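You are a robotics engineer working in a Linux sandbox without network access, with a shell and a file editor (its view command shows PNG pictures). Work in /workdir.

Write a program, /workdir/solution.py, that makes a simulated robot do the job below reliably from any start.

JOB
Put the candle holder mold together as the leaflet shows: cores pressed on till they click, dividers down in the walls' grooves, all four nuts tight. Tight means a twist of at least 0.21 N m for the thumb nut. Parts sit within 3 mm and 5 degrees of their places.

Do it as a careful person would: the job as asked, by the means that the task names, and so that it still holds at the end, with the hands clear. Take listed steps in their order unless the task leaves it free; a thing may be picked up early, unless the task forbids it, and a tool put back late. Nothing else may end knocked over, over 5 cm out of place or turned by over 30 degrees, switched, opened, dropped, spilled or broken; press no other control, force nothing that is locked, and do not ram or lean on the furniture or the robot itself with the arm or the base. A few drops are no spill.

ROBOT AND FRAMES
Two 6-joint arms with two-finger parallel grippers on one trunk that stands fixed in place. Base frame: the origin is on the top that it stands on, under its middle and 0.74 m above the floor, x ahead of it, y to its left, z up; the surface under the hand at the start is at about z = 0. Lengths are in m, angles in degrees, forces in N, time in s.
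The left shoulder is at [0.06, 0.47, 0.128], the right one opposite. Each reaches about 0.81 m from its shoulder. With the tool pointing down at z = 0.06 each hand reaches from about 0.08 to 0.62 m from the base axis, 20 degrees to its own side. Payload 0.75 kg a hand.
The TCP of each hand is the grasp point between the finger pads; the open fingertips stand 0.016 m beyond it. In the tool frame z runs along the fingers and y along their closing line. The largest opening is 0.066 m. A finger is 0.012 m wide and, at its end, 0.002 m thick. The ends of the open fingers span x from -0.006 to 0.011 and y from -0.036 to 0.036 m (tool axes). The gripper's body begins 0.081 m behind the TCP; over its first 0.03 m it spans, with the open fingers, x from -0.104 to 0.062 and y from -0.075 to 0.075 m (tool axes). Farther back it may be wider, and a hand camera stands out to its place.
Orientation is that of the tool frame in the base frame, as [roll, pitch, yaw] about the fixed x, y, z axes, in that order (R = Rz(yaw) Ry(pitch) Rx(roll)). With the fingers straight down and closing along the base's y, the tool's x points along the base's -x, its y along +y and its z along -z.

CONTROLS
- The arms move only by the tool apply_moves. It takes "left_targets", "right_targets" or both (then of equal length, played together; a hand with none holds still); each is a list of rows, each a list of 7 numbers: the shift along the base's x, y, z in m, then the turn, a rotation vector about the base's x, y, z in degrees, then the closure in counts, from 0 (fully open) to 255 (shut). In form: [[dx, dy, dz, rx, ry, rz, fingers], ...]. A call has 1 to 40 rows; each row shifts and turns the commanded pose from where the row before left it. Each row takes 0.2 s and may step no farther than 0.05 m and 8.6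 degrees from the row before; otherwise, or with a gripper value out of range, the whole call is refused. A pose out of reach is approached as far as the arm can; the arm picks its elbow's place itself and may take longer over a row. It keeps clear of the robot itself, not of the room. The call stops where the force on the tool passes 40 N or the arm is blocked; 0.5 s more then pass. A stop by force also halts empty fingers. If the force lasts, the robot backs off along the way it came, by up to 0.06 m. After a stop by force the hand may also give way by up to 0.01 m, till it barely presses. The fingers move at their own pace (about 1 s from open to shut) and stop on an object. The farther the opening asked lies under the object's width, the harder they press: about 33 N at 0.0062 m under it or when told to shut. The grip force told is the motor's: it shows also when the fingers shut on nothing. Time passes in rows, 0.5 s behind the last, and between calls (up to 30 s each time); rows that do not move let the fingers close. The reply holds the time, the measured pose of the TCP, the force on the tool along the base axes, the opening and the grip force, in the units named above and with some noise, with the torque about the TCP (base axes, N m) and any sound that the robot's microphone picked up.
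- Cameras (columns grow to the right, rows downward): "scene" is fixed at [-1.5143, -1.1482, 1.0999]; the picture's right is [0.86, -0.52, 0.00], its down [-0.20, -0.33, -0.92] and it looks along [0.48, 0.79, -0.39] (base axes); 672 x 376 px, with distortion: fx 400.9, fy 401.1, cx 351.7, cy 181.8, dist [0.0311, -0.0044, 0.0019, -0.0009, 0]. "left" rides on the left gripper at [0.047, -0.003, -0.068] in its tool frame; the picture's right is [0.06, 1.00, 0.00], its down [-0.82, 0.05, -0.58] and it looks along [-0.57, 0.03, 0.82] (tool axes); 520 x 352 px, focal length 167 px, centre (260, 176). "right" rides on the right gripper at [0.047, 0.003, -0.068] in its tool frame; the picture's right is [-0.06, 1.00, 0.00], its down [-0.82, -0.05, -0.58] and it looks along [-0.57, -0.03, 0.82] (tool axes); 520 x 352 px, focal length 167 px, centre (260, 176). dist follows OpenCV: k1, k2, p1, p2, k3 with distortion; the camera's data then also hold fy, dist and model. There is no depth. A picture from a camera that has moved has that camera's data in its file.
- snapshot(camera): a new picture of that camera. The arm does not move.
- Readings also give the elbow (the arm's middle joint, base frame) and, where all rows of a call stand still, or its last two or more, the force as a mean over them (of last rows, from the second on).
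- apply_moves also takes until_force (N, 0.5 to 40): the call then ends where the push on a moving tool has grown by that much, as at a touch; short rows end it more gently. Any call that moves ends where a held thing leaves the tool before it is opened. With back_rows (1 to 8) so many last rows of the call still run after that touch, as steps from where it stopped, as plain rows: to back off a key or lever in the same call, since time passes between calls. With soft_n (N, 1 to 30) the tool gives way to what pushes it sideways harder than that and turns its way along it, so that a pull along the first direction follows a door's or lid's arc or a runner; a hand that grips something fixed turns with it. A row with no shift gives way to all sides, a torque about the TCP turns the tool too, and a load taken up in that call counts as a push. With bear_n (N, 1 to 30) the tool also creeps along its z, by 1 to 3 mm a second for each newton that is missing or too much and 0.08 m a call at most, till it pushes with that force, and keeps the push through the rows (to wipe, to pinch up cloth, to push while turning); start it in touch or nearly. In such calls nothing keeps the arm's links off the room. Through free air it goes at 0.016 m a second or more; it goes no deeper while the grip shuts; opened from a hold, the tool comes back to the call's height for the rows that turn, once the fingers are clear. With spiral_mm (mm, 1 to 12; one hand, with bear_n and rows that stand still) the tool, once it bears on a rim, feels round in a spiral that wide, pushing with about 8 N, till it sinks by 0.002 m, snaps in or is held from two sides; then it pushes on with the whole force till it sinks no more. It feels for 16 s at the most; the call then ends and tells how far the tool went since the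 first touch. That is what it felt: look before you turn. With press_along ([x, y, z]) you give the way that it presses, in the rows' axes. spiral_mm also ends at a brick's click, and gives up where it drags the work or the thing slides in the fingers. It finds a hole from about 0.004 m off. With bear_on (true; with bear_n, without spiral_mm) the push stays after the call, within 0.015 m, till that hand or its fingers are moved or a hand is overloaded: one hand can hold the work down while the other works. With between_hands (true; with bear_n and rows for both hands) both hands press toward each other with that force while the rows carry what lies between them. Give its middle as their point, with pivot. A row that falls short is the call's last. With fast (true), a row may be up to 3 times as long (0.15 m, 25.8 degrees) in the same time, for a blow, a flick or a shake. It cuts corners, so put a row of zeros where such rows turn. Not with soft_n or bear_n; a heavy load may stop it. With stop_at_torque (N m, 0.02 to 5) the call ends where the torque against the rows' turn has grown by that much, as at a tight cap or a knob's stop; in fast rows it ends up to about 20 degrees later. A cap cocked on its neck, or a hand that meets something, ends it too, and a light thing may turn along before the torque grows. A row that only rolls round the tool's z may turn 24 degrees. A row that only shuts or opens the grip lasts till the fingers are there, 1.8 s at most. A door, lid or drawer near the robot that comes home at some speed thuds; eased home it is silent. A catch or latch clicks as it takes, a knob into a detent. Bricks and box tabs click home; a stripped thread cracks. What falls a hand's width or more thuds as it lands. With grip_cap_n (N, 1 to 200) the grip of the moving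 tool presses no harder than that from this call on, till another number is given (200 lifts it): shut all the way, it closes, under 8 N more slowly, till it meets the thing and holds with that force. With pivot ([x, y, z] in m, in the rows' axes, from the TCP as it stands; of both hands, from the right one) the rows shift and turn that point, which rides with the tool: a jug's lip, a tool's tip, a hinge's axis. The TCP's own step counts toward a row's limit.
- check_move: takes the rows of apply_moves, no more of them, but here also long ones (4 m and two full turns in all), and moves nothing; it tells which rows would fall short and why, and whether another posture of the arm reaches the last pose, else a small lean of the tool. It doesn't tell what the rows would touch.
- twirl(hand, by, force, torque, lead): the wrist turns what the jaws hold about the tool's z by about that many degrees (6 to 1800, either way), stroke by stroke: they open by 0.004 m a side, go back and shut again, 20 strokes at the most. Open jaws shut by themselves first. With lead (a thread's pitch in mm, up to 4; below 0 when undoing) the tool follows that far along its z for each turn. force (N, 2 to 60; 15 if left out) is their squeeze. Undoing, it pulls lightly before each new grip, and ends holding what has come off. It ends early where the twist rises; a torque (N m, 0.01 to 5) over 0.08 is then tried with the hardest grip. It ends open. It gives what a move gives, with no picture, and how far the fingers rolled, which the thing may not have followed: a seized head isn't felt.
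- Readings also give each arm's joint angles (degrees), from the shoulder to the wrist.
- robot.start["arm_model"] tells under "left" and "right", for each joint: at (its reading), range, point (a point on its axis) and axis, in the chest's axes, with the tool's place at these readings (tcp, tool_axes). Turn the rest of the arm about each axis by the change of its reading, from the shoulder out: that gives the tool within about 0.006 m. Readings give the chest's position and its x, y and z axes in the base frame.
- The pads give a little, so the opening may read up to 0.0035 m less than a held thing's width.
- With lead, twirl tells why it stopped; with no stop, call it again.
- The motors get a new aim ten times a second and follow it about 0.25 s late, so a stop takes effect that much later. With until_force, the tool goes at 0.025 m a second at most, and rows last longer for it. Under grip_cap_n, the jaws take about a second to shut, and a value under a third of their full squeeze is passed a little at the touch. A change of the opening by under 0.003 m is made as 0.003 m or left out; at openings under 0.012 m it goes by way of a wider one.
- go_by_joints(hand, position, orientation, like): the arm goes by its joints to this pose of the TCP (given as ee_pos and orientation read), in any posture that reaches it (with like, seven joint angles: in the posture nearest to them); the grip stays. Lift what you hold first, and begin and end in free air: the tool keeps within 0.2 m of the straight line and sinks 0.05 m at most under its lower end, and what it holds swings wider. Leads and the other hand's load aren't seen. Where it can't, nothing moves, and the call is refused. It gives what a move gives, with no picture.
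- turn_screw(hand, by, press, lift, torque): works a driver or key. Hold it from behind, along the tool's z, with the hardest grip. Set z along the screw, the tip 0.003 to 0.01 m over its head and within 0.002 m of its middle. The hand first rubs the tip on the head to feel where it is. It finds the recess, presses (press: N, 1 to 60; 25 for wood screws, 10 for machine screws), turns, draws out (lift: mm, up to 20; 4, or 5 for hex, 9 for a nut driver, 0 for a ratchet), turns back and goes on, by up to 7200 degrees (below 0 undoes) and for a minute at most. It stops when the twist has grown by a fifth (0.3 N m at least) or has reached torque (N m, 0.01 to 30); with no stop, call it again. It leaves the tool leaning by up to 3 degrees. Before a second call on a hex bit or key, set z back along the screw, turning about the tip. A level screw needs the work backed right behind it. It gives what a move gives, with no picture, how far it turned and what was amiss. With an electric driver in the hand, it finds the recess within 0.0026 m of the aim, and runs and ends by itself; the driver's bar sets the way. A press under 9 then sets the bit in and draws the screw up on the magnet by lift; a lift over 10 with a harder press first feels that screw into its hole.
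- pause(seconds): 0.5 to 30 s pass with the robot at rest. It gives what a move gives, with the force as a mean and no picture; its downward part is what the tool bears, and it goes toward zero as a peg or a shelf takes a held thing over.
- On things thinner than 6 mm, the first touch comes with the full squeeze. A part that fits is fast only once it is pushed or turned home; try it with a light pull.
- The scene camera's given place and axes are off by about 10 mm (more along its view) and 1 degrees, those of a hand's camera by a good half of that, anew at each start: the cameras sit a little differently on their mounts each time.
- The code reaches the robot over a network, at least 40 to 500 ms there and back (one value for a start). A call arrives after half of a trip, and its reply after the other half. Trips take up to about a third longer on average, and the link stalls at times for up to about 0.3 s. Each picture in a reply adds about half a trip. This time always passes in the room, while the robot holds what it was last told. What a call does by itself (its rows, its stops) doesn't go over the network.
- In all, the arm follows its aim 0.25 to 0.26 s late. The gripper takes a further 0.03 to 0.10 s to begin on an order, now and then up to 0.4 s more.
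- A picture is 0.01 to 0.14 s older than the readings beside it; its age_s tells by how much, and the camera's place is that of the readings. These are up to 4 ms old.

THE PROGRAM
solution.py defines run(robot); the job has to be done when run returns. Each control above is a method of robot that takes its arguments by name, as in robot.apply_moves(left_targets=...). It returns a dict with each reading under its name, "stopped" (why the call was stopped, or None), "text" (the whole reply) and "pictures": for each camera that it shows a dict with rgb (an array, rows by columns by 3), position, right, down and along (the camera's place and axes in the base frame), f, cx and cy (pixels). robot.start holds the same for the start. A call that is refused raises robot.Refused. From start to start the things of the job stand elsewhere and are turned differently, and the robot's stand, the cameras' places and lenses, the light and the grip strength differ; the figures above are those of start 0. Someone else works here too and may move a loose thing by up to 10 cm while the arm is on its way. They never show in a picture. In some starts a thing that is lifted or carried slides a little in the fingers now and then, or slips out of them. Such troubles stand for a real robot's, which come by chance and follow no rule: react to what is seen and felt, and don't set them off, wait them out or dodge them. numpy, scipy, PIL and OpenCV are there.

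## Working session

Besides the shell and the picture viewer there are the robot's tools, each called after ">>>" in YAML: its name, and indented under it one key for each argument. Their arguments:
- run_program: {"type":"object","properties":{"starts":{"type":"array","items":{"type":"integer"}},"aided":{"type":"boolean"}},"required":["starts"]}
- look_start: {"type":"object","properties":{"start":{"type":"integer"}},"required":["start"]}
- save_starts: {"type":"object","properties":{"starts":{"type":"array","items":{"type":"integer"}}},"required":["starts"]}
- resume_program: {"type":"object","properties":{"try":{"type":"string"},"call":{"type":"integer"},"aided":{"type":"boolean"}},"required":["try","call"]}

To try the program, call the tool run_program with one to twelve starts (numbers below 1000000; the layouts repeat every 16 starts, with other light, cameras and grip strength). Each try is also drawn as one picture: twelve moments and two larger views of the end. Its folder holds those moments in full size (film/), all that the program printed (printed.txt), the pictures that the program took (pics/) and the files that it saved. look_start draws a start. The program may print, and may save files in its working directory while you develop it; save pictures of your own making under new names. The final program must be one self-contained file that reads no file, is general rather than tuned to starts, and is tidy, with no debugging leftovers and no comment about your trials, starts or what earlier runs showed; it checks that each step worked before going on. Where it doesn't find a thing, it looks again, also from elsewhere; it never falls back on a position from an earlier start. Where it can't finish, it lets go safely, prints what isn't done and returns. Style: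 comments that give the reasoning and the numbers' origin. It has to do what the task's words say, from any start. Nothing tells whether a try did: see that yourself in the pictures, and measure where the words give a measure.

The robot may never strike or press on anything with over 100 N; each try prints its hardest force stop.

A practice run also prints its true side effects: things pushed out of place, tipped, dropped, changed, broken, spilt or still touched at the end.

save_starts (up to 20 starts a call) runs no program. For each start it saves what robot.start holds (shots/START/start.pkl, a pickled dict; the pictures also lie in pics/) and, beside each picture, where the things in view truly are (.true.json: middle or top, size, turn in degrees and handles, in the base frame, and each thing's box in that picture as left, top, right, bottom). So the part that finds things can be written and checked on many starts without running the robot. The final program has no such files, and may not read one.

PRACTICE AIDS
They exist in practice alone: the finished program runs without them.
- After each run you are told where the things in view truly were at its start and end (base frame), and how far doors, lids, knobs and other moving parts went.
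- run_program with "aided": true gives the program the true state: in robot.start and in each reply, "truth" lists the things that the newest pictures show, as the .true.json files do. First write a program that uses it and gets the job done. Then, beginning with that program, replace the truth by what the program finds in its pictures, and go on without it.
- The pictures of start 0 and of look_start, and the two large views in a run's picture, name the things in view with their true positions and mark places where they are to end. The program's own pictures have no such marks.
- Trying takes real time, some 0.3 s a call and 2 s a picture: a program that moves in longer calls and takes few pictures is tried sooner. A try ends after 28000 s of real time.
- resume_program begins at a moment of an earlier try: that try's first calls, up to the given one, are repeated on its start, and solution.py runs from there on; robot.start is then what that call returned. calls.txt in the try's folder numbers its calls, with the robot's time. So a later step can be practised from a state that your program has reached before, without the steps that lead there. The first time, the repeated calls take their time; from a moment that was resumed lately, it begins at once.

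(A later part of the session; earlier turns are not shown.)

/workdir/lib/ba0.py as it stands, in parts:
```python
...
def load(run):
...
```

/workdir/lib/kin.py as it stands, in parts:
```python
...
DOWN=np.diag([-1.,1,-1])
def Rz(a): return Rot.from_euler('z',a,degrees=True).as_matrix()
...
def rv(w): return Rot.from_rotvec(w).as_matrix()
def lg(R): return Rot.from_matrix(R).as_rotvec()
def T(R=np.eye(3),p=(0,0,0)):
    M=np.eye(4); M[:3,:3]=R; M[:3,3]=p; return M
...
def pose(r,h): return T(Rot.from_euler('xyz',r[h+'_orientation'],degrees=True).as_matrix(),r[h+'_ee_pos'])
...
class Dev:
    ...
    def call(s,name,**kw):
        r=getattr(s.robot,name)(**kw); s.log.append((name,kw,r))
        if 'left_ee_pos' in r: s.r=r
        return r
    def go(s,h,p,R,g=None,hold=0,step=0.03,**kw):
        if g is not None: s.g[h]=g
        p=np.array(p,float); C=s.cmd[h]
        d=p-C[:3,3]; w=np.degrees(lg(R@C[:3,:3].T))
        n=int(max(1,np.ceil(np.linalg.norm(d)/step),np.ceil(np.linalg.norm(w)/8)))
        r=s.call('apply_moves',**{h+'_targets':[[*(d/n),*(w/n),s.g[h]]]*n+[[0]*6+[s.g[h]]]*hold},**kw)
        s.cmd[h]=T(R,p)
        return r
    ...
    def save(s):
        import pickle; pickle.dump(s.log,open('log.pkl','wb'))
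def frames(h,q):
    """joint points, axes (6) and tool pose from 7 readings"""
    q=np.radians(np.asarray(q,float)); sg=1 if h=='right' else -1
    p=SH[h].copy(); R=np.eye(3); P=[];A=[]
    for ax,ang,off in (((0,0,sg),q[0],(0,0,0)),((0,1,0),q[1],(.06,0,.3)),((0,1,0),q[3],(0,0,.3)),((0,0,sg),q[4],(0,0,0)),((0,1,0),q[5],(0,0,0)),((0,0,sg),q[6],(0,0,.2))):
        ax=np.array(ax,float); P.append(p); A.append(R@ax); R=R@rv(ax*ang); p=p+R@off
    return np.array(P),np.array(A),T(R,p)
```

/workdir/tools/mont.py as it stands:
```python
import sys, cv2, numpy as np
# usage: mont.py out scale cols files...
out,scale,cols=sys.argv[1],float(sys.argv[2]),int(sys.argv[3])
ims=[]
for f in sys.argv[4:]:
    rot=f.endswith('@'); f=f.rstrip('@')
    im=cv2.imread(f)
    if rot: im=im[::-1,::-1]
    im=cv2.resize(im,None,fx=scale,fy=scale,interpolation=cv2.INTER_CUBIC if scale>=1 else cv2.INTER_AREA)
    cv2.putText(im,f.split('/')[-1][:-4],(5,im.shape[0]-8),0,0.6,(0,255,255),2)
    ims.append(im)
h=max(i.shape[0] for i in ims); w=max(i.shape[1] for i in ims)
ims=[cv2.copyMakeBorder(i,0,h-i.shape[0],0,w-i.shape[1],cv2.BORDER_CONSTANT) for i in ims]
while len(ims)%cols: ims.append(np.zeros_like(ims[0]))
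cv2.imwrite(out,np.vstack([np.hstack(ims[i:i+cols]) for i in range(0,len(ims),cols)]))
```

```bash
cd /workdir; P=runs/005_start12/pics; python3 tools/mont.py tmp/a.png 1.3 3 $(ls $P/*_right.png | sed -n '2p;3p;4p' | sed 's/$/@/') $(ls $P/*_left.png | sed -n '2p;4p;5p;6p;7p;8p')
cat >> lib/kin.py <<'E'
def ik(h,M,q0):
    q=np.array(q0,float); idx=[0,1,3,4,5,6]
    for it in range(8):
        P,A,F=frames(h,q); e=np.r_[M[:3,3]-F[:3,3],lg(M[:3,:3]@F[:3,:3].T)]
        J=np.r_[np.cross(A,F[:3,3]-P).T,A.T]; q[idx]+=np.degrees(np.linalg.solve(J,e))
    return q
E
cat > tools/fric.py <<'E'
import sys,pickle; sys.path.insert(0,'lib')
from kin import *
np.set_printoptions(precision=2,suppress=True,linewidth=200)
log=pickle.load(open(sys.argv[1]+'/log.pkl','rb')); h='left'
C=pose(log[0][2],h); out=[]
for name,kw,r in log:
    if name=='apply_moves' and h+'_targets' in kw:
        for row in kw[h+'_targets']: C=T(rv(np.radians(row[3:6]))@C[:3,:3],C[:3,3]+row[:3])
    elif name!='pause': continue
    q=np.array(r[h+'_joint angles']); qc=ik(h,C,q); qm=ik(h,pose(r,h),q); i=[0,1,3,4,5,6]
    out.append((C[:3,3]*1000,(pose(r,h)[:3,3]-C[:3,3])*1000,qc[i],(qm-qc)[i],name,r[h+'_force']))
for k,o in enumerate(out[13:]):
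    if k<56 and k%2: continue
    if k>84+22: break
    print(o[0].round(0),o[1].round(1),(o[2]-out[12+k][2]),o[3],o[4][0],o[5])
E
python3 tools/fric.py runs/005_start12
```

```text
[302.  50. 140.] [-4.5  2.1 -9.3] [-0.21  0.22 -0.35 -0.    0.14 -0.21] [ 0.15  0.26  1.38  0.47 -0.44 -0.  ] a [-1.0, 2.0, -0.8]
[306.  50. 140.] [-4.8  2.5 -6.7] [-0.2   0.22 -0.36 -0.    0.14 -0.2 ] [ 0.16 -0.2   1.62  0.44 -0.58  0.01] a [-2.3, 2.9, -1.0]
[310.  50. 140.] [-4.5  2.3 -2.6] [-0.2   0.23 -0.37  0.    0.14 -0.2 ] [ 0.13 -0.58  1.45  0.47 -0.48 -0.02] a [-2.0, 3.7, -0.7]
[314.  50. 140.] [-4.4  2.1 -2.7] [-0.2   0.23 -0.38  0.    0.15 -0.2 ] [ 0.13 -0.54  1.41  0.46 -0.47 -0.02] a [-2.1, 3.7, -2.0]
[310.  50. 140.] [ 0.2  1.2 -2.8] [ 0.2  -0.23  0.37 -0.   -0.15  0.2 ] [-0.29 -0.01  0.56  0.48 -0.37 -0.44] a [0.2, -1.4, 1.4]
[306.  50. 140.] [ 2.8  1.9 -5.4] [ 0.2  -0.22  0.37  0.   -0.14  0.2 ] [-0.57  0.45  0.31  0.41 -0.28 -0.61] a [2.2, -2.3, 1.1]
[302.  50. 140.] [ 3.7  1.9 -8.3] [ 0.2  -0.22  0.36 -0.   -0.14  0.2 ] [-0.67  0.89  0.15  0.44 -0.2  -0.72] a [2.2, -4.1, 0.4]
[298.  50. 140.] [ 3.1  1.8 -9.9] [ 0.21 -0.22  0.35  0.   -0.13  0.21] [-0.6   1.05  0.21  0.43 -0.2  -0.65] a [2.3, -4.7, -0.2]
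[294.  50. 140.] [ 2.   1.6 -9.7] [ 0.21 -0.21  0.34 -0.   -0.13  0.21] [-0.48  0.96  0.32  0.44 -0.23 -0.53] a [2.2, -3.0, -0.3]
[290.  50. 140.] [ 2.7  2.2 -9.9] [ 0.21 -0.21  0.33 -0.   -0.13  0.21] [-0.58  0.82  0.59  0.41 -0.49 -0.63] a [2.7, -3.1, -0.1]
[286.  50. 140.] [ 3.   2.1 -9.4] [ 0.21 -0.2   0.32 -0.   -0.12  0.21] [-0.59  0.91  0.35  0.37 -0.26 -0.63] a [2.1, -3.7, 0.9]
[290.  50. 140.] [-1.3  2.4 -9.2] [-0.21  0.2  -0.33 -0.    0.12 -0.21] [-0.19  0.45  1.05  0.45 -0.46 -0.25] a [-0.6, 0.2, 0.0]
[294.  50. 140.] [-4.8  2.3 -7.8] [-0.21  0.21 -0.34 -0.    0.13 -0.21] [ 0.22  0.03  1.46  0.36 -0.49  0.08] a [-0.5, 2.0, -1.3]
[298.  50. 140.] [-4.4  2.3 -3.7] [-0.21  0.21 -0.34 -0.    0.13 -0.21] [ 0.15 -0.45  1.44  0.43 -0.52 -0.  ] a [-2.1, 2.5, -1.1]
[300.  52. 140.] [-3.3  0.6 -2.4] [-0.12 -0.38  0.61  0.   -0.23 -0.12] [ 0.15 -0.15  0.71  0.39 -0.22  0.  ] a [-0.3, -0.2, 0.5]
[300.  56. 140.] [-2.1 -1.2 -5.4] [-0.12 -0.37  0.6   0.   -0.23 -0.12] [ 0.14  0.56  0.14  0.37 -0.14 -0.01] a [1.5, -2.8, 0.0]
[300.  60. 140.] [-2.4 -1.7 -9.4] [-0.12 -0.37  0.58  0.   -0.22 -0.12] [ 0.19  1.    0.21  0.39 -0.29  0.04] a [2.9, -4.1, 0.7]
[300.  64. 140.] [-2.7 -0.9 -9.1] [-0.12 -0.36  0.57  0.   -0.21 -0.12] [ 0.2   0.88  0.36  0.34 -0.23  0.05] a [1.7, -3.7, 0.0]
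[300.  60. 140.] [-3.   4.  -8.8] [ 0.12  0.36 -0.58 -0.    0.22  0.12] [-0.09  0.06  1.62  0.37 -0.53 -0.23] a [-0.7, 1.8, -1.2]
[300.  56. 140.] [-0.8  4.4 -2.4] [ 0.12  0.37 -0.59 -0.    0.22  0.12] [-0.34 -0.58  1.39  0.38 -0.47 -0.49] a [-2.2, 2.8, -0.5]
[300.  52. 140.] [ 0.8  5.3 -3.1] [ 0.12  0.37 -0.6   0.    0.23  0.12] [-0.56 -0.57  1.51  0.38 -0.6  -0.61] a [-1.9, 3.0, -1.2]
[300.  48. 140.] [ 1.   6.  -2.8] [ 0.12  0.38 -0.62  0.    0.24  0.12] [-0.62 -0.7   1.67  0.38 -0.64 -0.66] a [-1.8, 3.0, -0.7]
[300.  44. 140.] [ 0.3  5.3 -2.7] [ 0.12  0.39 -0.63 -0.    0.25  0.12] [-0.5  -0.67  1.61  0.39 -0.61 -0.54] a [-2.1, 4.2, -1.2]
[300.  40. 140.] [ 0.6  5.  -2.8] [ 0.11  0.39 -0.65 -0.    0.25  0.11] [-0.5  -0.59  1.51  0.39 -0.59 -0.54] a [-1.2, 3.8, -0.5]
[300.  36. 140.] [ 0.9  6.  -3.6] [ 0.11  0.4  -0.66 -0.    0.26  0.11] [-0.57 -0.69  1.83  0.34 -0.72 -0.6 ] a [-1.9, 3.8, -1.0]
[300.  40. 140.] [ 1.   1.2 -4.9] [-0.11 -0.4   0.66 -0.   -0.26 -0.11] [-0.33  0.24  0.55  0.39 -0.45 -0.36] a [1.5, -2.0, 0.7]
[300.  44. 140.] [-0.3 -0.4 -9.6] [-0.11 -0.39  0.64 -0.   -0.25 -0.11] [-0.11  0.98  0.24  0.4  -0.3  -0.15] a [1.2, -3.4, 0.5]
[300.  48. 140.] [ -2.2  -1.1 -10.2] [-0.12 -0.38  0.62 -0.   -0.24 -0.12] [ 0.15  0.99  0.35  0.35 -0.33  0.01] a [1.8, -3.9, 1.0]
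[300.  50. 142.] [ -2.6  -0.4 -11.3] [ 0.   -0.04 -0.31  0.    0.36  0.  ] [ 0.15  0.84  0.81  0.35 -0.65  0.01] a [0.5, -3.4, 1.1]
[300.  50. 144.] [ -3.2   0.5 -12.6] [-0.   -0.04 -0.32 -0.    0.36 -0.  ] [ 0.15  0.9   0.97  0.38 -0.5   0.01] a [0.8, -1.6, 0.3]
[300.  50. 146.] [ -3.7   1.8 -14.3] [ 0.   -0.04 -0.32  0.    0.36  0.  ] [ 0.11  0.91  1.29  0.4  -0.47 -0.02] a [-0.1, 0.0, -1.9]
[300.  50. 148.] [ -3.5   1.7 -14.3] [ 0.   -0.04 -0.32 -0.    0.36 -0.  ] [ 0.1   0.93  1.25  0.4  -0.46 -0.03] a [-0.3, -0.3, -2.0]
[300.  50. 150.] [ -3.7   1.7 -15. ] [ 0.   -0.03 -0.33  0.    0.36  0.  ] [ 0.12  0.91  1.42  0.4  -0.6  -0.01] a [0.8, -0.8, -1.2]
[300.  50. 152.] [ -3.5   2.  -14.8] [-0.   -0.03 -0.33 -0.    0.36  0.  ] [ 0.1   0.92  1.37  0.35 -0.47 -0.02] a [-0.7, 0.4, -1.8]
[300.  50. 154.] [ -3.9   2.5 -15.7] [-0.   -0.03 -0.34  0.    0.37  0.  ] [ 0.1   0.89  1.59  0.39 -0.53 -0.02] a [-0.4, -0.5, -1.8]
[300.  50. 152.] [ -3.7   2.2 -13. ] [ 0.    0.03  0.34  0.   -0.37  0.  ] [ 0.11  0.82  1.19  0.35 -0.19 -0.01] a [-0.1, -0.7, -1.9]
[300.  50. 150.] [ -3.1   1.  -11. ] [-0.    0.03  0.33 -0.   -0.36  0.  ] [ 0.13  0.8   0.82  0.32 -0.17  0.01] a [0.7, -1.8, -0.5]
[300.  50. 148.] [-2.4  0.3 -8.8] [-0.    0.03  0.33  0.   -0.36 -0.  ] [ 0.09  0.63  0.67  0.35 -0.3  -0.04] a [0.6, -2.9, 0.0]
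[300.  50. 146.] [-1.6 -0.9 -7.6] [ 0.    0.04  0.32  0.   -0.36  0.  ] [ 0.05  0.69  0.34  0.41 -0.34 -0.09] a [1.7, -2.9, 0.0]
[300.  50. 144.] [-2.  -0.2 -8.5] [-0.    0.04  0.32 -0.   -0.36 -0.  ] [ 0.07  0.61  0.64  0.36 -0.47 -0.07] a [1.7, -3.2, 0.5]
[300.  50. 142.] [-1.7 -0.6 -6.6] [ 0.    0.04  0.32  0.   -0.36  0.  ] [ 0.06  0.51  0.44  0.37 -0.39  0.02] a [0.9, -3.8, 0.9]
[300.  50. 140.] [-2.  -0.2 -6.6] [ 0.    0.04  0.31  0.   -0.36  0.  ] [ 0.05  0.51  0.44  0.41 -0.26  0.  ] a [1.5, -2.2, -0.3]
[300.  50. 138.] [-1.6 -0.3 -5.7] [-0.    0.05  0.31 -0.   -0.35  0.  ] [ 0.03  0.45  0.36  0.37 -0.26 -0.02] a [0.3, -2.3, 0.7]
[300.  50. 136.] [-1.9  0.1 -6. ] [ 0.    0.05  0.3  -0.   -0.35 -0.  ] [ 0.04  0.36  0.57  0.38 -0.37 -0.01] a [1.4, -2.7, 0.8]
[300.  50. 134.] [-1.4 -0.2 -4.8] [-0.    0.05  0.3   0.   -0.35  0.  ] [ 0.02  0.34  0.37  0.34 -0.29 -0.03] a [1.6, -3.5, 0.0]
[300.  50. 132.] [-1.4 -0.6 -3.8] [ 0.    0.05  0.3  -0.   -0.35  0.  ] [ 0.04  0.22  0.37  0.35 -0.4  -0.01] a [1.5, -1.7, 1.8]
[300.  50. 130.] [-1.9 -0.1 -3.9] [-0.    0.06  0.29  0.   -0.35 -0.  ] [ 0.04  0.19  0.45  0.39 -0.3  -0.01] a [1.5, -2.6, 0.8]
[300.  50. 128.] [-1.5 -0.  -3. ] [-0.    0.06  0.29 -0.   -0.35  0.  ] [ 0.01  0.08  0.44  0.35 -0.33 -0.04] a [1.2, -2.7, 0.9]
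[300.  50. 126.] [-1.5  0.4 -3. ] [ 0.    0.06  0.29 -0.   -0.35 -0.  ] [-0.01  0.01  0.56  0.35 -0.37 -0.07] a [1.1, -2.5, 0.8]
[300.  50. 128.] [-2.   0.7 -5.9] [-0.   -0.06 -0.29  0.    0.35  0.  ] [ 0.03  0.16  0.88  0.34 -0.62 -0.03] a [0.2, -1.3, 0.8]
[300.  50. 130.] [-2.5  1.8 -7.6] [-0.   -0.06 -0.29 -0.    0.35  0.  ] [-0.02  0.16  1.21  0.41 -0.68 -0.08] a [-0.5, -0.7, 0.1]
[300.  50. 132.] [-3.1  2.9 -9.2] [ 0.   -0.06 -0.29  0.    0.35  0.  ] [ 0.    0.17  1.51  0.35 -0.67 -0.04] a [-0.8, 0.5, -0.4]
[300.  50. 134.] [ -3.5   3.5 -11.3] [ 0.   -0.05 -0.3   0.    0.35 -0.  ] [-0.02  0.28  1.74  0.43 -0.74 -0.07] a [0.1, 1.1, -1.6]
[300.  50. 136.] [ -3.5   3.3 -11.2] [ 0.   -0.05 -0.3  -0.    0.35  0.  ] [ 0.01  0.36  1.59  0.38 -0.58 -0.03] a [-1.2, 1.3, -1.1]
[300.  50. 138.] [ -3.4   3.4 -11.3] [ 0.   -0.05 -0.3  -0.    0.35 -0.  ] [-0.    0.34  1.63  0.37 -0.61 -0.05] a [-1.0, 1.2, -2.4]
[300.  50. 140.] [ -3.1   3.2 -10.8] [ 0.   -0.05 -0.31  0.    0.35  0.  ] [-0.02  0.38  1.47  0.37 -0.49 -0.06] a [-0.5, 1.4, -2.2]
[301.  49. 146.] [-2.5  3.1 -9. ] [ 0.15 -0.01 -1.21 -0.45  1.07  0.5 ] [-0.2   0.42  1.06  0.65 -0.06 -0.56] a [-0.3, 1.8, -0.6]
[301.  49. 146.] [-2.3  3.  -8.5] [-0. -0.  0. -0.  0.  0.] [-0.2   0.34  1.08  0.61 -0.15 -0.45] p [-0.9, 2.5, -1.4]
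[309.  55. 139.] [-1.9 -0.3 -9.5] [-1.18 -0.97  2.93  0.1  -3.18 -1.13] [ 0.06  0.96  0.27  0.36 -0.08  0.06] a [1.9, -4.0, 0.5]
[295.  54. 127.] [ 1.2  1.5 -9.6] [ 1.57 -1.4   4.66 -0.14 -4.03  1.35] [-0.4   0.9   0.41  0.45 -0.34 -0.26] a [1.7, -3.7, 0.3]
[297.  60. 126.] [-0.9 -0.5 -9. ] [-0.18 -0.28  0.7  -1.1   0.34  0.32] [-0.24  0.9   0.3   0.89 -0.43 -0.66] a [1.4, -3.3, -0.4]
[303.  60. 120.] [-2.8 -0.5 -8.1] [-0.63  0.05  1.04  0.05 -1.98 -0.4 ] [ 0.16  0.82  0.25  0.4  -0.1  -0.17] a [1.7, -4.1, -0.2]
[296.  59. 120.] [ 2.2  2.6 -8.8] [ 0.75 -0.03  0.04 -0.11  0.52  1.07] [-0.59  0.63  0.69  0.49 -0.65 -0.83] a [2.0, -1.4, 0.2]
[296.  59. 120.] [ 2.   2.6 -8.7] [-0. -0.  0. -0.  0. -0.] [-0.57  0.61  0.71  0.49 -0.64 -0.81] p [1.8, -2.1, -0.1]
[293.  58. 128.] [ -0.9   5.1 -13.4] [ 1.15 -0.07 -1.38 -1.64  2.17  2.67] [-0.5   0.65  1.55  0.72 -0.62 -0.83] a [-0.7, 0.5, -0.8]
[301.  63. 130.] [ -3.5   3.2 -10.3] [-1.65  0.18 -0.84  1.26  1.02 -0.22] [ 0.05  0.44  1.28  0.3  -0.32 -0.3 ] a [-0.5, 0.8, -1.6]
[311.  71. 134.] [ -1.8   0.9 -10. ] [-1.85 -1.    0.9   0.56 -0.83 -1.35] [0.09 0.98 0.36 0.1  0.04 0.29] a [1.1, -2.3, -0.3]
[304.  73. 138.] [ 1.6  1.9 -8.2] [ 1.17 -1.37  1.35 -1.22  0.05  0.8 ] [-0.5   0.81  0.29  0.5  -0.14 -0.29] a [1.7, -3.7, 0.9]
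[301.  66. 156.] [ 1.5  5.2 -9.3] [ 0.52  0.34 -3.88  0.48  3.33  0.09] [-0.65  0.45  1.06  0.4  -0.14 -0.38] a [0.2, 2.2, -1.9]
[301.  66. 156.] [ 1.5  4.9 -8.9] [ 0. -0. -0. -0.  0. -0.] [-0.62  0.39  1.06  0.36 -0.22 -0.34] p [-0.4, 1.9, -1.7]
[311.  74. 162.] [-1.  -0.7 -8. ] [-1.95 -1.67  1.39  1.08 -1.36 -1.43] [ 0.03  0.73  0.38  0.27 -0.35  0.11] a [1.7, -2.5, -0.2]
[317.  71. 180.] [-4.1  1.1 -9.8] [-0.42  0.18 -3.7   0.1   2.27  0.33] [ 0.24  0.46  1.1   0.27 -0.17 -0.18] a [-0.1, 0.3, -1.3]
[317.  83. 182.] [-1.8 -1.7 -8.2] [-0.9  -2.59  3.58  0.18 -1.66 -1.83] [ 0.19  0.79  0.33  0.26 -0.29  0.23] a [1.3, -3.9, 0.7]
[309.  86. 188.] [ 2.8  0.5 -7.5] [ 1.14 -1.12  0.53 -1.38  1.25  2.64] [-0.64  0.9   0.05  0.72 -0.13 -0.42] a [1.9, -2.5, 0.7]
[308.  96. 184.] [-1.  -1.4 -7. ] [-0.68 -2.04  3.8   0.49 -2.18  0.26] [ 0.05  0.75  0.21  0.34 -0.21 -0.42] a [0.5, -2.7, 0.8]
[308.  96. 184.] [-1.4 -1.  -7.1] [-0. -0.  0.  0.  0. -0.] [ 0.07  0.64  0.39  0.34 -0.28 -0.4 ] p [1.7, -2.7, 0.9]
[308.  92. 170.] [-1.7 -1.3 -1.8] [-0.29  0.42  2.    0.96 -3.19  0.55] [ 0.19  0.26 -0.06  0.18  0.06 -0.45] a [1.3, -1.8, 1.1]
[307.  86. 179.] [-0.5  4.2 -9. ] [ 0.56 -0.05 -1.5  -0.05  0.31  1.11] [-0.35  0.27  1.23  0.28 -0.26 -0.74] a [-1.2, 1.7, -1.5]
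[294.  88. 173.] [ 1.7  0.8 -6.4] [ 1.43 -1.64  3.46 -0.32 -1.75  1.68] [-0.39  0.76  0.07  0.34  0.   -0.54] a [1.7, -3.3, 0.6]
```

View /workdir/tmp/a.png

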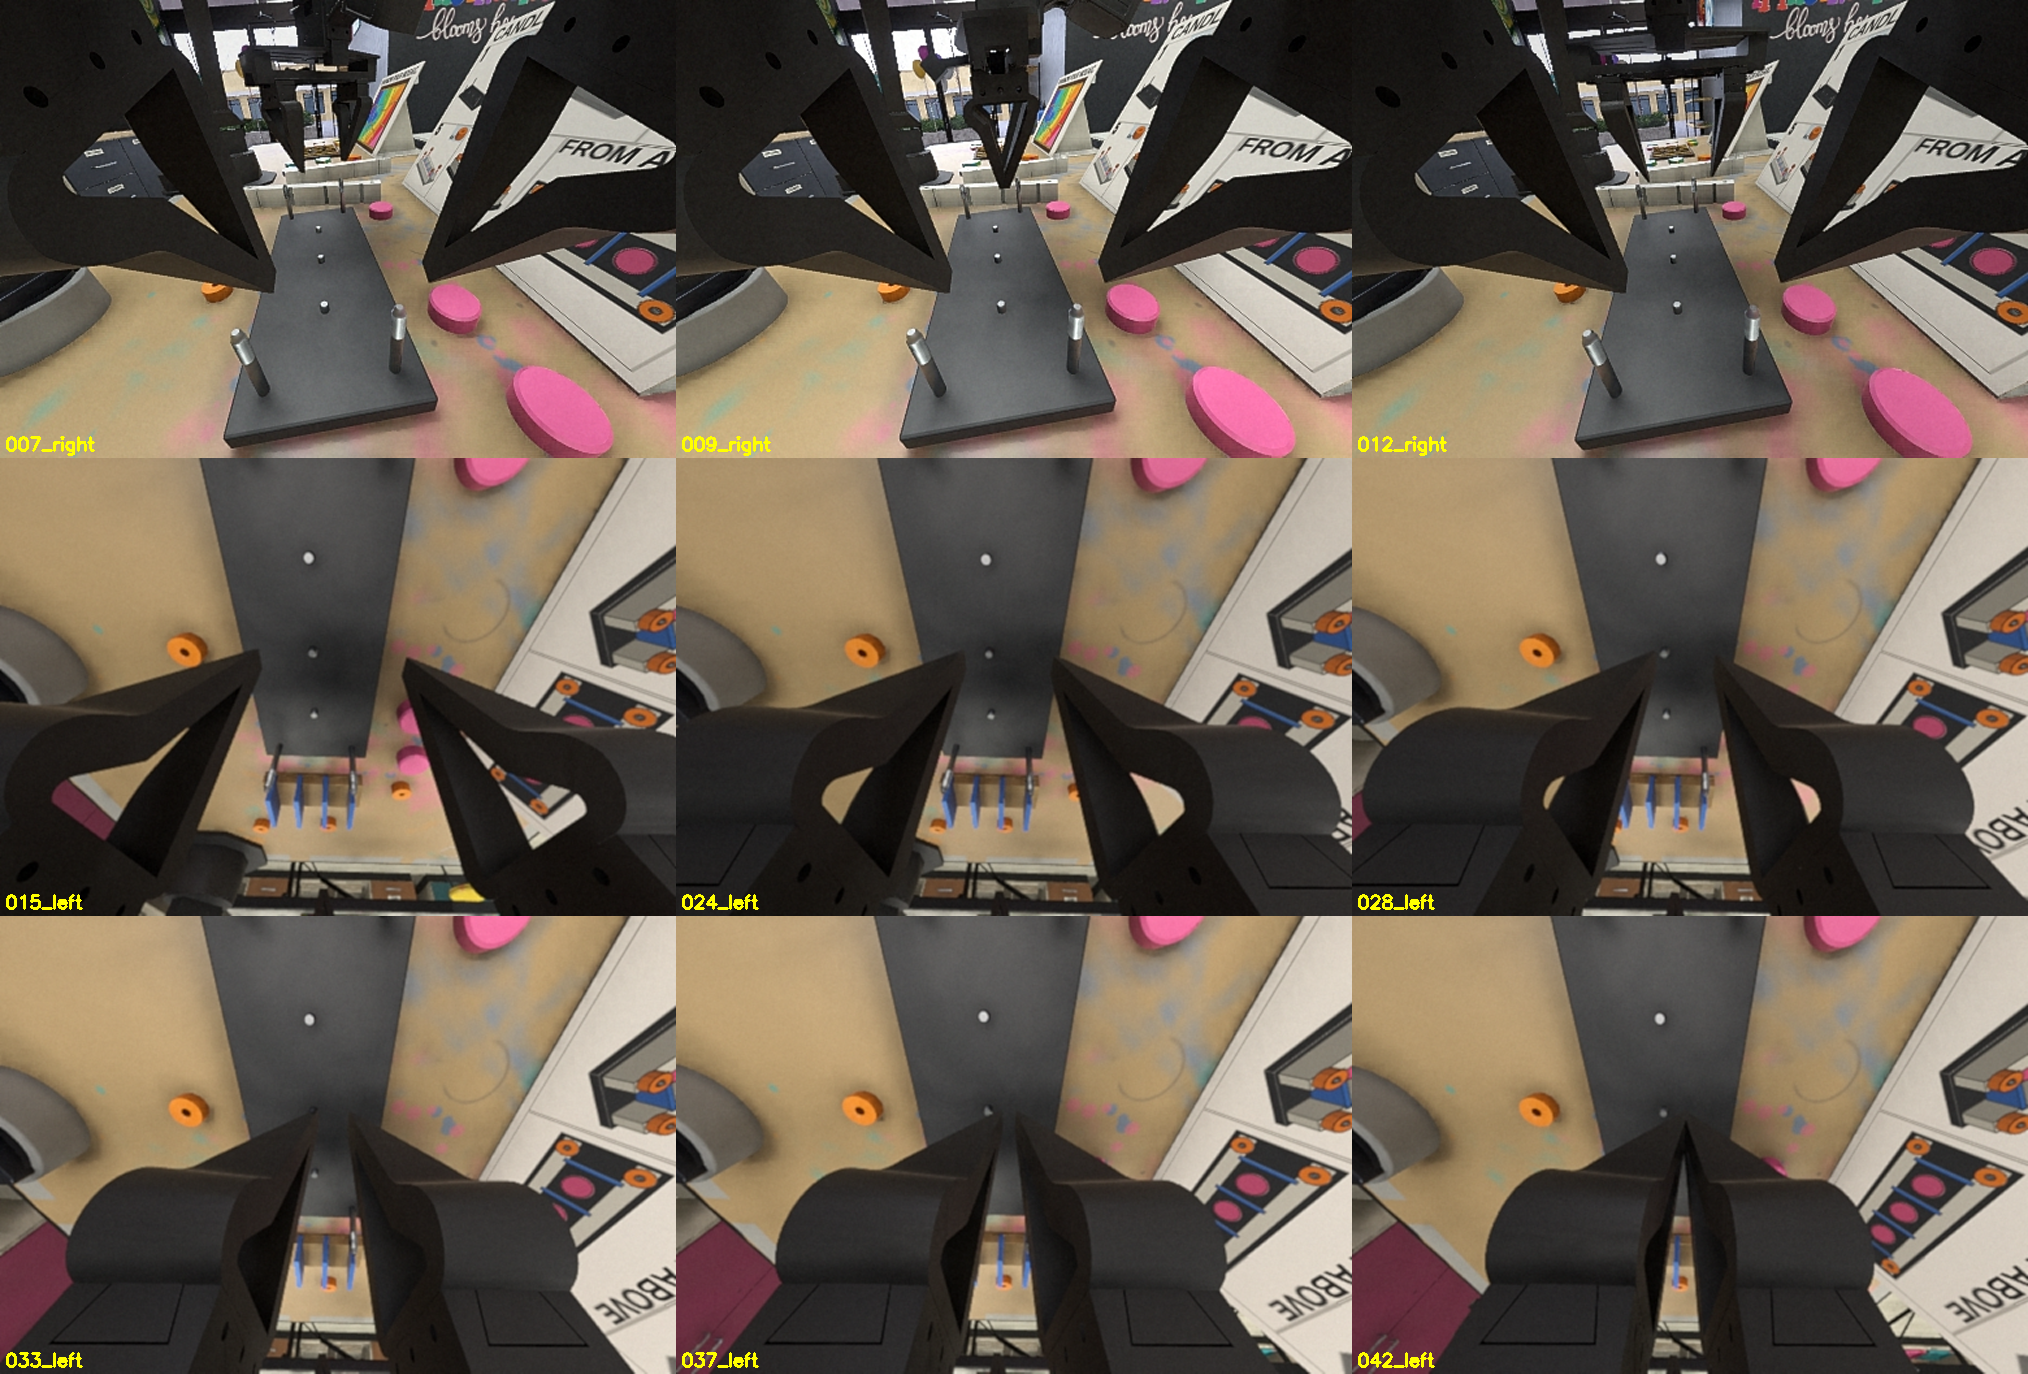

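```bash
cd /workdir; cat > solution.py <<'E'
import sys; sys.path.insert(0,'/workdir/lib')
from kin import *
def run(robot):
    D=Dev(robot)
    R=Rz(-90)@DOWN; p=np.array([0.3,0.05,0.14])
    for h,sg in (('left',1),):
        r=D.call('go_by_joints',hand=h,position=list(p),orientation=[180,0,90]); D.cmd[h]=T(R,p); print(r['text'][:300])
        for k in range(10): D.call('pause',seconds=2.0)
        p=p+[0,0,0.03]; D.go(h,p,R)
        for k in range(16): D.call('pause',seconds=1.0 if k<8 else 4.)
        p=p+[0,0.03,0.0]; D.go(h,p,R)
        for k in range(16): D.call('pause',seconds=1.0 if k<8 else 4.)
        p=p+[0,-0.002,0.0]; D.go(h,p,R)
        for k in range(8): D.call('pause',seconds=1.0 if k<4 else 4.)
        p=p+[0.002,0,0.0]; D.go(h,p,R)
        for k in range(8): D.call('pause',seconds=1.0 if k<4 else 4.)
        for a in (1,-1,1,-1):
            p=p+[0,0,0.03*a]; D.go(h,p,R,step=0.002); D.call('pause',seconds=1.0)
    D.save()
E
cat > tools/fric2.py <<'E'
import sys,pickle; sys.path.insert(0,'lib')
from kin import *
np.set_printoptions(precision=2,suppress=True,linewidth=200)
log=pickle.load(open(sys.argv[1]+'/log.pkl','rb')); h='left'
C=pose(log[0][2],h); out=[]; i=[0,1,3,4,5,6]
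for name,kw,r in log:
    if name=='apply_moves' and h+'_targets' in kw:
        for row in kw[h+'_targets']: C=T(rv(np.radians(row[3:6]))@C[:3,:3],C[:3,3]+row[:3])
    elif name=='go_by_joints': C=T(Rot.from_euler('xyz',kw['orientation'],degrees=True).as_matrix(),kw['position'])
    elif name!='pause': continue
    q=np.array(r[h+'_joint angles']); qc=ik(h,C,q); qm=ik(h,pose(r,h),q)
    P,A,F=frames(h,q); J=np.r_[np.cross(A,F[:3,3]-P).T,A.T]; tau=J.T@np.r_[r[h+'_force'],r[h+'_ft_torque']]
    out.append(((qm-qc)[i],tau))
    if len(sys.argv)>2: print(r['time_s'],name[0],(pose(r,h)[:3,3]-C[:3,3])*1000,(qm-qc)[i],tau)
E_=np.array([o[0] for o in out]);Tq=np.array([o[1] for o in out])
for j in range(6):
    a=np.polyfit(E_[:,j],Tq[:,j],1); print(j,'k Nm/rad',a[0]*57.3,'centre',-a[1]/a[0],'res',np.std(np.polyval(a,E_[:,j])-Tq[:,j]),'range',E_[:,j].min(),E_[:,j].max())
E
python3 tools/fric2.py runs/005_start12
```

```text
0 k Nm/rad 16.203491298682845 centre -0.23040599867707934 res 0.22526675828865259 range -0.6697484855473803 0.23616387014593698
1 k Nm/rad -6.801350219256033 centre 0.9962512855152378 res 0.40643813578496446 range -0.8680908992901788 1.0947591213561125
2 k Nm/rad 80.12869046181399 centre 0.900795856519455 res 0.4110092692896813 range -0.13171567632058157 1.8356479534177907
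3 k Nm/rad -5.263150036048846 centre 0.5084221131266876 res 0.10429497131759004 range -1.0053116876512067 0.886206600789818
4 k Nm/rad -60.38749631838613 centre -0.4797199287596885 res 0.5011317518588191 range -0.7783989056193406 0.24589499090522793
5 k Nm/rad 3.8734517185228556 centre -0.32532588314741984 res 0.02258917431508831 range -0.9697538904251743 0.48477103455378545
```

>>> run_program:
  starts: [12]
  aided: true

```text
start 12: the program ran to its end; ended at 200 s after 71 calls; force stops 0; side effects: none; picture: runs/006_start12/film.png
truly, at the start (base frame, m): mold base plate middle [0.28, 0.026, 0.038], turned -90.0 degrees; grooved mold wall middle [0.267, 0.247, 0.02], turned 168.0 degrees; grooved mold wall middle [0.345, 0.398, 0.02], turned -175.0 degrees; mold divider middle [0.221, -0.205, 0.026], turned -90.0 degrees; mold divider middle [0.257, -0.205, 0.026], turned -90.0 degrees; mold divider middle [0.293, -0.205, 0.026], turned -90.0 degrees; mold divider middle [0.329, -0.205, 0.026], turned -90.0 degrees; round mold core middle [0.387, 0.156, 0.009], turned -87.0 degrees; round mold core middle [0.406, -0.129, 0.009], turned -30.0 degrees; round mold core middle [0.391, -0.053, 0.009], turned 69.0 degrees; thumb nut middle [0.165, 0.017, 0.007], turned 116.0 degrees; thumb nut middle [0.406, -0.202, 0.007], turned -109.0 degrees; thumb nut middle [0.178, -0.327, 0.007], turned -112.0 degrees; thumb nut middle [0.299, -0.314, 0.007], turned 23.0 degrees; poured mosaic piece middle [0.413, 0.506, 0.008], turned -140.0 degrees; poured mosaic piece middle [0.316, 0.506, 0.008], turned -75.0 degrees
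truly, at the end (base frame, m): mold base plate middle [0.28, 0.026, 0.038], turned -90.0 degrees; grooved mold wall middle [0.267, 0.247, 0.02], turned 168.0 degrees; grooved mold wall middle [0.345, 0.398, 0.02], turned -175.0 degrees; mold divider middle [0.221, -0.205, 0.026], turned -90.0 degrees; mold divider middle [0.257, -0.205, 0.026], turned -90.0 degrees; mold divider middle [0.293, -0.205, 0.026], turned -90.0 degrees; mold divider middle [0.329, -0.205, 0.026], turned -90.0 degrees; round mold core middle [0.387, 0.156, 0.009], turned -87.0 degrees; round mold core middle [0.406, -0.129, 0.009], turned -30.0 degrees; round mold core middle [0.391, -0.053, 0.009], turned 69.0 degrees; thumb nut middle [0.165, 0.017, 0.007], turned 116.0 degrees; thumb nut middle [0.406, -0.202, 0.007], turned -109.0 degrees; thumb nut middle [0.178, -0.327, 0.007], turned -112.0 degrees; thumb nut middle [0.299, -0.314, 0.007], turned 23.0 degrees; leaflet middle [0.566, 0.079, 0.133], turned -92.0 degrees; large mixing cup middle [0.57, -0.44, 0.054], turned 131.0 degrees
time_s: 2.0
left_ee_pos: [0.2981, 0.0543, 0.1309]
left_orientation: [-179.3, -1.2, 90.3]
left_force: [-1.6, 3.8, 0.0]
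left_ft_torque: [-0.02, -0.03, 0.03]
left_gripper_width: 0.066
left_grasp_force: 0.1
left_joint angles: [60.2, 26.4, 0.0, 71.2, 0.0, 83.9, -29.6]
left_elbow: [0.1529, 0.3079, 0.3701]
```

```bash
cd /workdir; python3 tools/fric2.py runs/006_start12 v
```

```text
2.0 g [-1.9  4.3 -9.1] [-0.07  0.27  1.32  0.02 -0.2   0.24] [-0.27 -0.04  0.95 -0.11  0.79  0.03]
4.5 p [-2.   3.6 -9.3] [-0.08  0.47  1.03  0.19 -0.02 -0.1 ] [0.38 0.67 1.33 0.23 0.77 0.05]
7.1 p [-1.8  3.3 -9.1] [-0.09  0.55  0.88  0.18  0.07 -0.1 ] [-0.21  0.35  0.97 -0.09  0.64  0.02]
9.7 p [-1.7  3.1 -9. ] [-0.05  0.55  0.84  0.1   0.04 -0.05] [ 0.01 -0.05  0.66 -0.01  0.55  0.02]
12.3 p [-1.7  2.8 -8.9] [-0.05  0.54  0.84  0.15 -0.03 -0.06] [0.17 0.01 0.49 0.07 0.38 0.03]
14.9 p [-1.5  2.7 -8.8] [-0.07  0.58  0.76  0.15  0.01 -0.08] [ 0.2  -0.    0.49  0.03  0.38  0.04]
17.4 p [-1.5  2.5 -8.8] [-0.05  0.62  0.7   0.15  0.03 -0.06] [-0.22  0.18  0.5  -0.09  0.29  0.02]
20.0 p [-1.4  2.4 -8.8] [-0.06  0.65  0.65  0.15  0.05 -0.07] [ 0.47  0.3   0.49  0.22  0.23 -0.01]
22.6 p [-1.3  2.3 -8.8] [-0.06  0.67  0.61  0.15  0.07 -0.07] [-0.04  0.04  0.23 -0.02  0.17  0.02]
25.2 p [-1.3  2.3 -9. ] [-0.06  0.68  0.63  0.15  0.04 -0.07] [ 0.2  -0.16  0.25  0.12  0.29  0.06]
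27.8 p [-1.2  2.2 -9. ] [-0.07  0.71  0.59  0.15  0.06 -0.08] [-0.06  0.48  0.66 -0.02  0.31  0.02]
28.6 a [ -0.6   3.1 -16.2] [-0.07  1.04  1.43 -0.12 -0.46 -0.15] [-0.23  0.04  0.09 -0.06  0.06 -0.01]
30.2 p [ -0.5   2.7 -15. ] [-0.06  1.12  1.08 -0.12 -0.19 -0.14] [ 0.05  0.36  0.72  0.02  0.42 -0.05]
31.8 p [ -0.5   2.4 -14.6] [-0.01  1.13  0.97 -0.2  -0.15 -0.09] [-0.17  0.76  0.72 -0.05  0.19 -0.03]
33.3 p [ -0.5   2.5 -14.2] [-0.03  1.04  1.05 -0.15 -0.22 -0.12] [ 0.37 -0.02  0.39  0.17  0.34 -0.03]
34.9 p [ -0.5   2.3 -13.9] [-0.02  1.08  0.93 -0.15 -0.14 -0.1 ] [ 0.18  0.34  0.54  0.09  0.28 -0.03]
36.5 p [ -0.5   2.1 -13.7] [-0.03  1.05  0.94 -0.1  -0.2  -0.12] [-0.21  0.16  0.24 -0.06  0.12 -0.02]
38.1 p [ -0.5   2.1 -13.3] [ 0.01  1.    0.94 -0.19 -0.2  -0.08] [-0.1  -0.22  0.08 -0.03  0.16 -0.01]
39.6 p [ -0.5   2.  -13.1] [ 0.01  1.02  0.87 -0.19 -0.15 -0.07] [-0.01  0.16  0.38 -0.04  0.24 -0.04]
41.2 p [ -0.5   1.9 -12.9] [ 0.02  1.04  0.8  -0.19 -0.1  -0.07] [-0.06  0.22  0.49 -0.03  0.29 -0.05]
45.8 p [ -0.6   1.5 -12.7] [ 0.03  1.03  0.77 -0.14 -0.15 -0.06] [ 0.27  0.22  0.27  0.11  0.08 -0.07]
50.4 p [ -0.6   1.3 -12.4] [ 0.08  1.03  0.71 -0.22 -0.14 -0.01] [ 0.21 -0.7  -0.35  0.09  0.06 -0.02]
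55.0 p [ -0.8   1.2 -11.8] [ 0.08  0.95  0.72 -0.17 -0.16 -0.  ] [-0.49  0.47  0.28 -0.2  -0.02 -0.01]
59.6 p [ -0.9   1.  -11.6] [ 0.11  0.98  0.64 -0.17 -0.11  0.02] [-0.22 -0.01  0.   -0.08  0.   -0.02]
64.1 p [ -0.9   1.  -11.4] [ 0.11  0.98  0.61 -0.17 -0.07  0.02] [-0.03 -0.04 -0.03 -0.    0.   -0.01]
68.7 p [ -1.    0.9 -11.3] [ 0.12  0.99  0.57 -0.17 -0.05  0.03] [-0.12  0.28  0.1   0.01 -0.08 -0.02]
73.3 p [ -1.    0.8 -11.2] [ 0.16  0.97  0.59 -0.26 -0.09  0.08] [ 0.37 -0.19 -0.13  0.2  -0.01 -0.02]
77.9 p [ -1.    0.8 -11.1] [ 0.16  0.97  0.57 -0.26 -0.07  0.08] [-0.67  0.53  0.3  -0.28 -0.02  0.02]
78.7 a [ -1.4  -2.4 -14.1] [ 0.4   1.79 -0.04 -0.23 -0.01  0.53] [-0.01 -0.25 -1.01  0.06 -0.67  0.02]
80.3 p [ -1.9  -1.2 -14.6] [ 0.37  1.63  0.3  -0.19 -0.06  0.49] [-0.22 -0.21 -1.06 -0.07 -0.74  0.03]
81.8 p [ -1.9  -1.1 -14.6] [ 0.36  1.61  0.33 -0.19 -0.07  0.49] [-0.16 -0.09 -0.96 -0.04 -0.7   0.02]
83.4 p [ -1.9  -0.9 -14.5] [ 0.35  1.58  0.37 -0.2  -0.08  0.47] [-0.14 -0.15 -0.99 -0.02 -0.7   0.03]
85.0 p [ -1.9  -0.7 -14.4] [ 0.33  1.54  0.41 -0.2  -0.08  0.46] [ 0.15  0.09 -0.75  0.13 -0.62  0.08]
86.6 p [ -1.9  -0.7 -14.3] [ 0.33  1.54  0.39 -0.2  -0.06  0.46] [ 0.06 -0.08 -0.81  0.02 -0.57  0.02]
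88.2 p [ -1.9  -0.6 -14.2] [ 0.33  1.52  0.4  -0.2  -0.05  0.46] [-0.7   0.32 -0.7  -0.27 -0.71  0.02]
89.8 p [ -1.9  -0.4 -14.1] [ 0.31  1.48  0.44 -0.2  -0.05  0.44] [ 0.14  0.03 -0.9   0.1  -0.73  0.05]
91.3 p [ -1.9  -0.3 -14. ] [ 0.31  1.46  0.46 -0.2  -0.05  0.44] [-0.13  0.09 -0.55 -0.   -0.51  0.06]
95.9 p [ -2.   -0.1 -13.5] [ 0.32  1.3   0.6  -0.23 -0.17  0.45] [ 0.2  -0.07 -0.43  0.1  -0.29  0.02]
100.6 p [ -2.    0.1 -13.2] [ 0.31  1.26  0.61 -0.23 -0.14  0.44] [-0.26  0.12 -0.34 -0.11 -0.31  0.04]
105.2 p [ -1.7   0.4 -12.8] [ 0.26  1.23  0.58 -0.23 -0.08  0.39] [-0.1  -0.38 -0.49 -0.04 -0.16  0.02]
109.8 p [ -1.7   0.5 -12.5] [ 0.23  1.14  0.65 -0.18 -0.15  0.35] [-0.59 -0.18 -0.29 -0.27 -0.12  0.04]
114.4 p [ -1.7   0.6 -12.2] [ 0.22  1.12  0.63 -0.18 -0.11  0.35] [-0.04 -0.04 -0.27  0.03 -0.18  0.06]
119.0 p [ -1.7   0.7 -11.9] [ 0.25  1.06  0.67 -0.27 -0.13  0.38] [ 0.3   0.14  0.    0.16 -0.05  0.02]
123.5 p [ -1.7   0.7 -11.8] [ 0.23  0.99  0.75 -0.21 -0.23  0.35] [ 0.01 -0.69 -0.67  0.02 -0.16 -0.01]
128.1 p [ -1.7   0.8 -11.6] [ 0.22  0.97  0.74 -0.21 -0.21  0.35] [ 0.07  0.09 -0.07  0.04 -0.08  0.03]
128.9 a [ -1.9   3.  -11.4] [ 0.09  0.65  1.2  -0.18 -0.2   0.21] [-0.29  0.62  1.08 -0.12  0.52  0.  ]
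130.5 p [ -1.6   2.9 -11. ] [ 0.1   0.66  1.11 -0.27 -0.17  0.23] [-0.05  0.36  0.82 -0.03  0.45  0.02]
132.1 p [ -1.5   2.8 -10.7] [ 0.07  0.62  1.12 -0.22 -0.22  0.2 ] [0.03 0.15 0.64 0.02 0.43 0.05]
133.7 p [ -1.4   2.6 -10.5] [ 0.07  0.66  1.01 -0.22 -0.16  0.2 ] [0.03 0.25 0.55 0.08 0.26 0.05]
135.2 p [ -1.7   2.5 -10.2] [ 0.09  0.58  1.08 -0.16 -0.23  0.21] [-0.03  0.17  0.53 -0.02  0.3   0.02]
139.8 p [-1.5  2.2 -9.9] [ 0.13  0.61  0.97 -0.25 -0.21  0.15] [0.13 0.09 0.13 0.08 0.09 0.03]
144.4 p [-1.5  2.  -9.8] [ 0.14  0.64  0.9  -0.25 -0.17  0.16] [-0.28 -0.11  0.22 -0.15  0.25  0.01]
149.0 p [-1.2  1.7 -9.5] [ 0.1   0.66  0.81 -0.2  -0.19  0.12] [-0.1   0.07  0.16 -0.03  0.09  0.02]
153.6 p [-1.2  1.6 -9.5] [ 0.11  0.68  0.79 -0.2  -0.18  0.13] [-0.6   0.3   0.34 -0.22  0.12 -0.  ]
154.3 a [-3.3  1.8 -9.4] [ 0.34  0.47  1.09 -0.25 -0.19  0.37] [-0.31  0.25  1.07 -0.11  0.74  0.02]
155.9 p [-3.1  1.7 -9.2] [ 0.31  0.44  1.09 -0.2  -0.25  0.33] [ 0.14 -0.17  0.57  0.04  0.53  0.04]
157.5 p [-2.9  1.6 -9.1] [ 0.29  0.48  1.01 -0.2  -0.21  0.31] [0.2  0.62 1.21 0.1  0.62 0.04]
159.1 p [-2.8  1.4 -9.1] [ 0.29  0.53  0.94 -0.2  -0.18  0.31] [-0.25  0.45  0.81 -0.09  0.43  0.04]
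160.7 p [-2.6  1.3 -9. ] [ 0.28  0.56  0.86 -0.2  -0.14  0.3 ] [0.17 0.24 0.74 0.07 0.47 0.02]
165.3 p [-2.4  1.  -9.1] [ 0.29  0.54  0.92 -0.23 -0.31  0.31] [0.31 0.18 0.74 0.15 0.5  0.04]
169.8 p [-2.1  0.9 -9. ] [ 0.26  0.59  0.82 -0.23 -0.26  0.39] [0.2  0.47 0.82 0.11 0.41 0.07]
174.4 p [-1.9  0.8 -8.9] [ 0.25  0.63  0.74 -0.23 -0.22  0.37] [ 0.42 -0.26  0.14  0.18  0.23  0.02]
179.0 p [-1.7  0.7 -8.7] [ 0.24  0.67  0.65 -0.23 -0.16  0.36] [ 0.12 -0.28  0.01  0.06  0.11  0.01]
182.6 a [ -2.1   1.8 -12.7] [ 0.21  0.7   1.36 -0.24 -0.33  0.31] [0.14 0.69 0.99 0.04 0.42 0.05]
184.2 p [ -1.9   1.7 -12.4] [ 0.17  0.68  1.34 -0.18 -0.37  0.28] [-0.3  -0.13  0.58 -0.11  0.53  0.02]
187.8 a [-0.7 -0.4 -6.2] [ 0.21  0.67  0.16 -0.25 -0.04  0.33] [ 0.03 -0.39 -0.48 -0.01 -0.15  0.03]
189.3 p [-0.7 -0.2 -6.5] [ 0.19  0.63  0.27 -0.25 -0.12  0.31] [ 0.04 -0.23 -0.55  0.02 -0.3   0.01]
192.9 a [ -1.8   1.9 -13.2] [ 0.17  0.72  1.43 -0.24 -0.42  0.28] [ 0.09  0.23  0.61  0.06  0.37 -0.01]
194.5 p [ -1.7   1.7 -12. ] [ 0.15  0.7   1.23 -0.19 -0.28  0.26] [-0.17  0.37  0.85 -0.06  0.49  0.02]
198.1 a [-0.5 -0.2 -5.2] [ 0.14  0.68 -0.04 -0.16  0.21  0.25] [-0.09 -0.31 -0.36 -0.1  -0.14 -0.05]
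199.7 p [-0.6  0.  -6. ] [ 0.13  0.64  0.16 -0.16  0.03  0.25] [ 0.04 -0.5  -0.57 -0.03 -0.19 -0.02]
0 k Nm/rad -7.952585048627426 centre -0.06658994105986818 res 0.24810879257123925 range -0.08551886246727491 0.40454183594425785
1 k Nm/rad -10.366436387303898 centre 1.3553806788895104 res 0.29966996908116694 range 0.2733036856234783 1.7903326282027265
2 k Nm/rad 83.41435242638262 centre 0.6444432727416076 res 0.3753872615955283 range -0.04450402714459756 1.433462580494563
3 k Nm/rad 4.976711936567511 centre -0.14443049974576688 res 0.10980448556091224 range -0.26646702308090403 0.18501093569536298
4 k Nm/rad -54.67038034951848 centre -0.024617411543906016 res 0.3712800602650013 range -0.46440745095387115 0.206599537137933
5 k Nm/rad 4.402254542031025 centre 0.004536821257633832 res 0.026557850337656664 range -0.15418162447295103 0.5326950493615676
```

>>> save_starts:
  starts: [16,17,18,19,20,21,22,23,24,25,26,27,28,29,30,31,32,33,34,35]

```text
shots/16: start.pkl, pics/000_scene.true.json, pics/000_right.true.json, pics/000_left.true.json
shots/17: start.pkl, pics/000_scene.true.json, pics/000_right.true.json, pics/000_left.true.json
shots/18: start.pkl, pics/000_scene.true.json, pics/000_right.true.json, pics/000_left.true.json
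shots/19: start.pkl, pics/000_scene.true.json, pics/000_right.true.json, pics/000_left.true.json
shots/20: start.pkl, pics/000_scene.true.json, pics/000_right.true.json, pics/000_left.true.json
shots/21: start.pkl, pics/000_scene.true.json, pics/000_right.true.json, pics/000_left.true.json
shots/22: start.pkl, pics/000_scene.true.json, pics/000_right.true.json, pics/000_left.true.json
shots/23: start.pkl, pics/000_scene.true.json, pics/000_right.true.json, pics/000_left.true.json
shots/24: start.pkl, pics/000_scene.true.json, pics/000_right.true.json, pics/000_left.true.json
shots/25: start.pkl, pics/000_scene.true.json, pics/000_right.true.json, pics/000_left.true.json
shots/26: start.pkl, pics/000_scene.true.json, pics/000_right.true.json, pics/000_left.true.json
shots/27: start.pkl, pics/000_scene.true.json, pics/000_right.true.json, pics/000_left.true.json
shots/28: start.pkl, pics/000_scene.true.json, pics/000_right.true.json, pics/000_left.true.json
shots/29: start.pkl, pics/000_scene.true.json, pics/000_right.true.json, pics/000_left.true.json
shots/30: start.pkl, pics/000_scene.true.json, pics/000_right.true.json, pics/000_left.true.json
shots/31: start.pkl, pics/000_scene.true.json, pics/000_right.true.json, pics/000_left.true.json
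shots/32: start.pkl, pics/000_scene.true.json, pics/000_right.true.json, pics/000_left.true.json
shots/33: start.pkl, pics/000_scene.true.json, pics/000_right.true.json, pics/000_left.true.json
shots/34: start.pkl, pics/000_scene.true.json, pics/000_right.true.json, pics/000_left.true.json
shots/35: start.pkl, pics/000_scene.true.json, pics/000_right.true.json, pics/000_left.true.json
```

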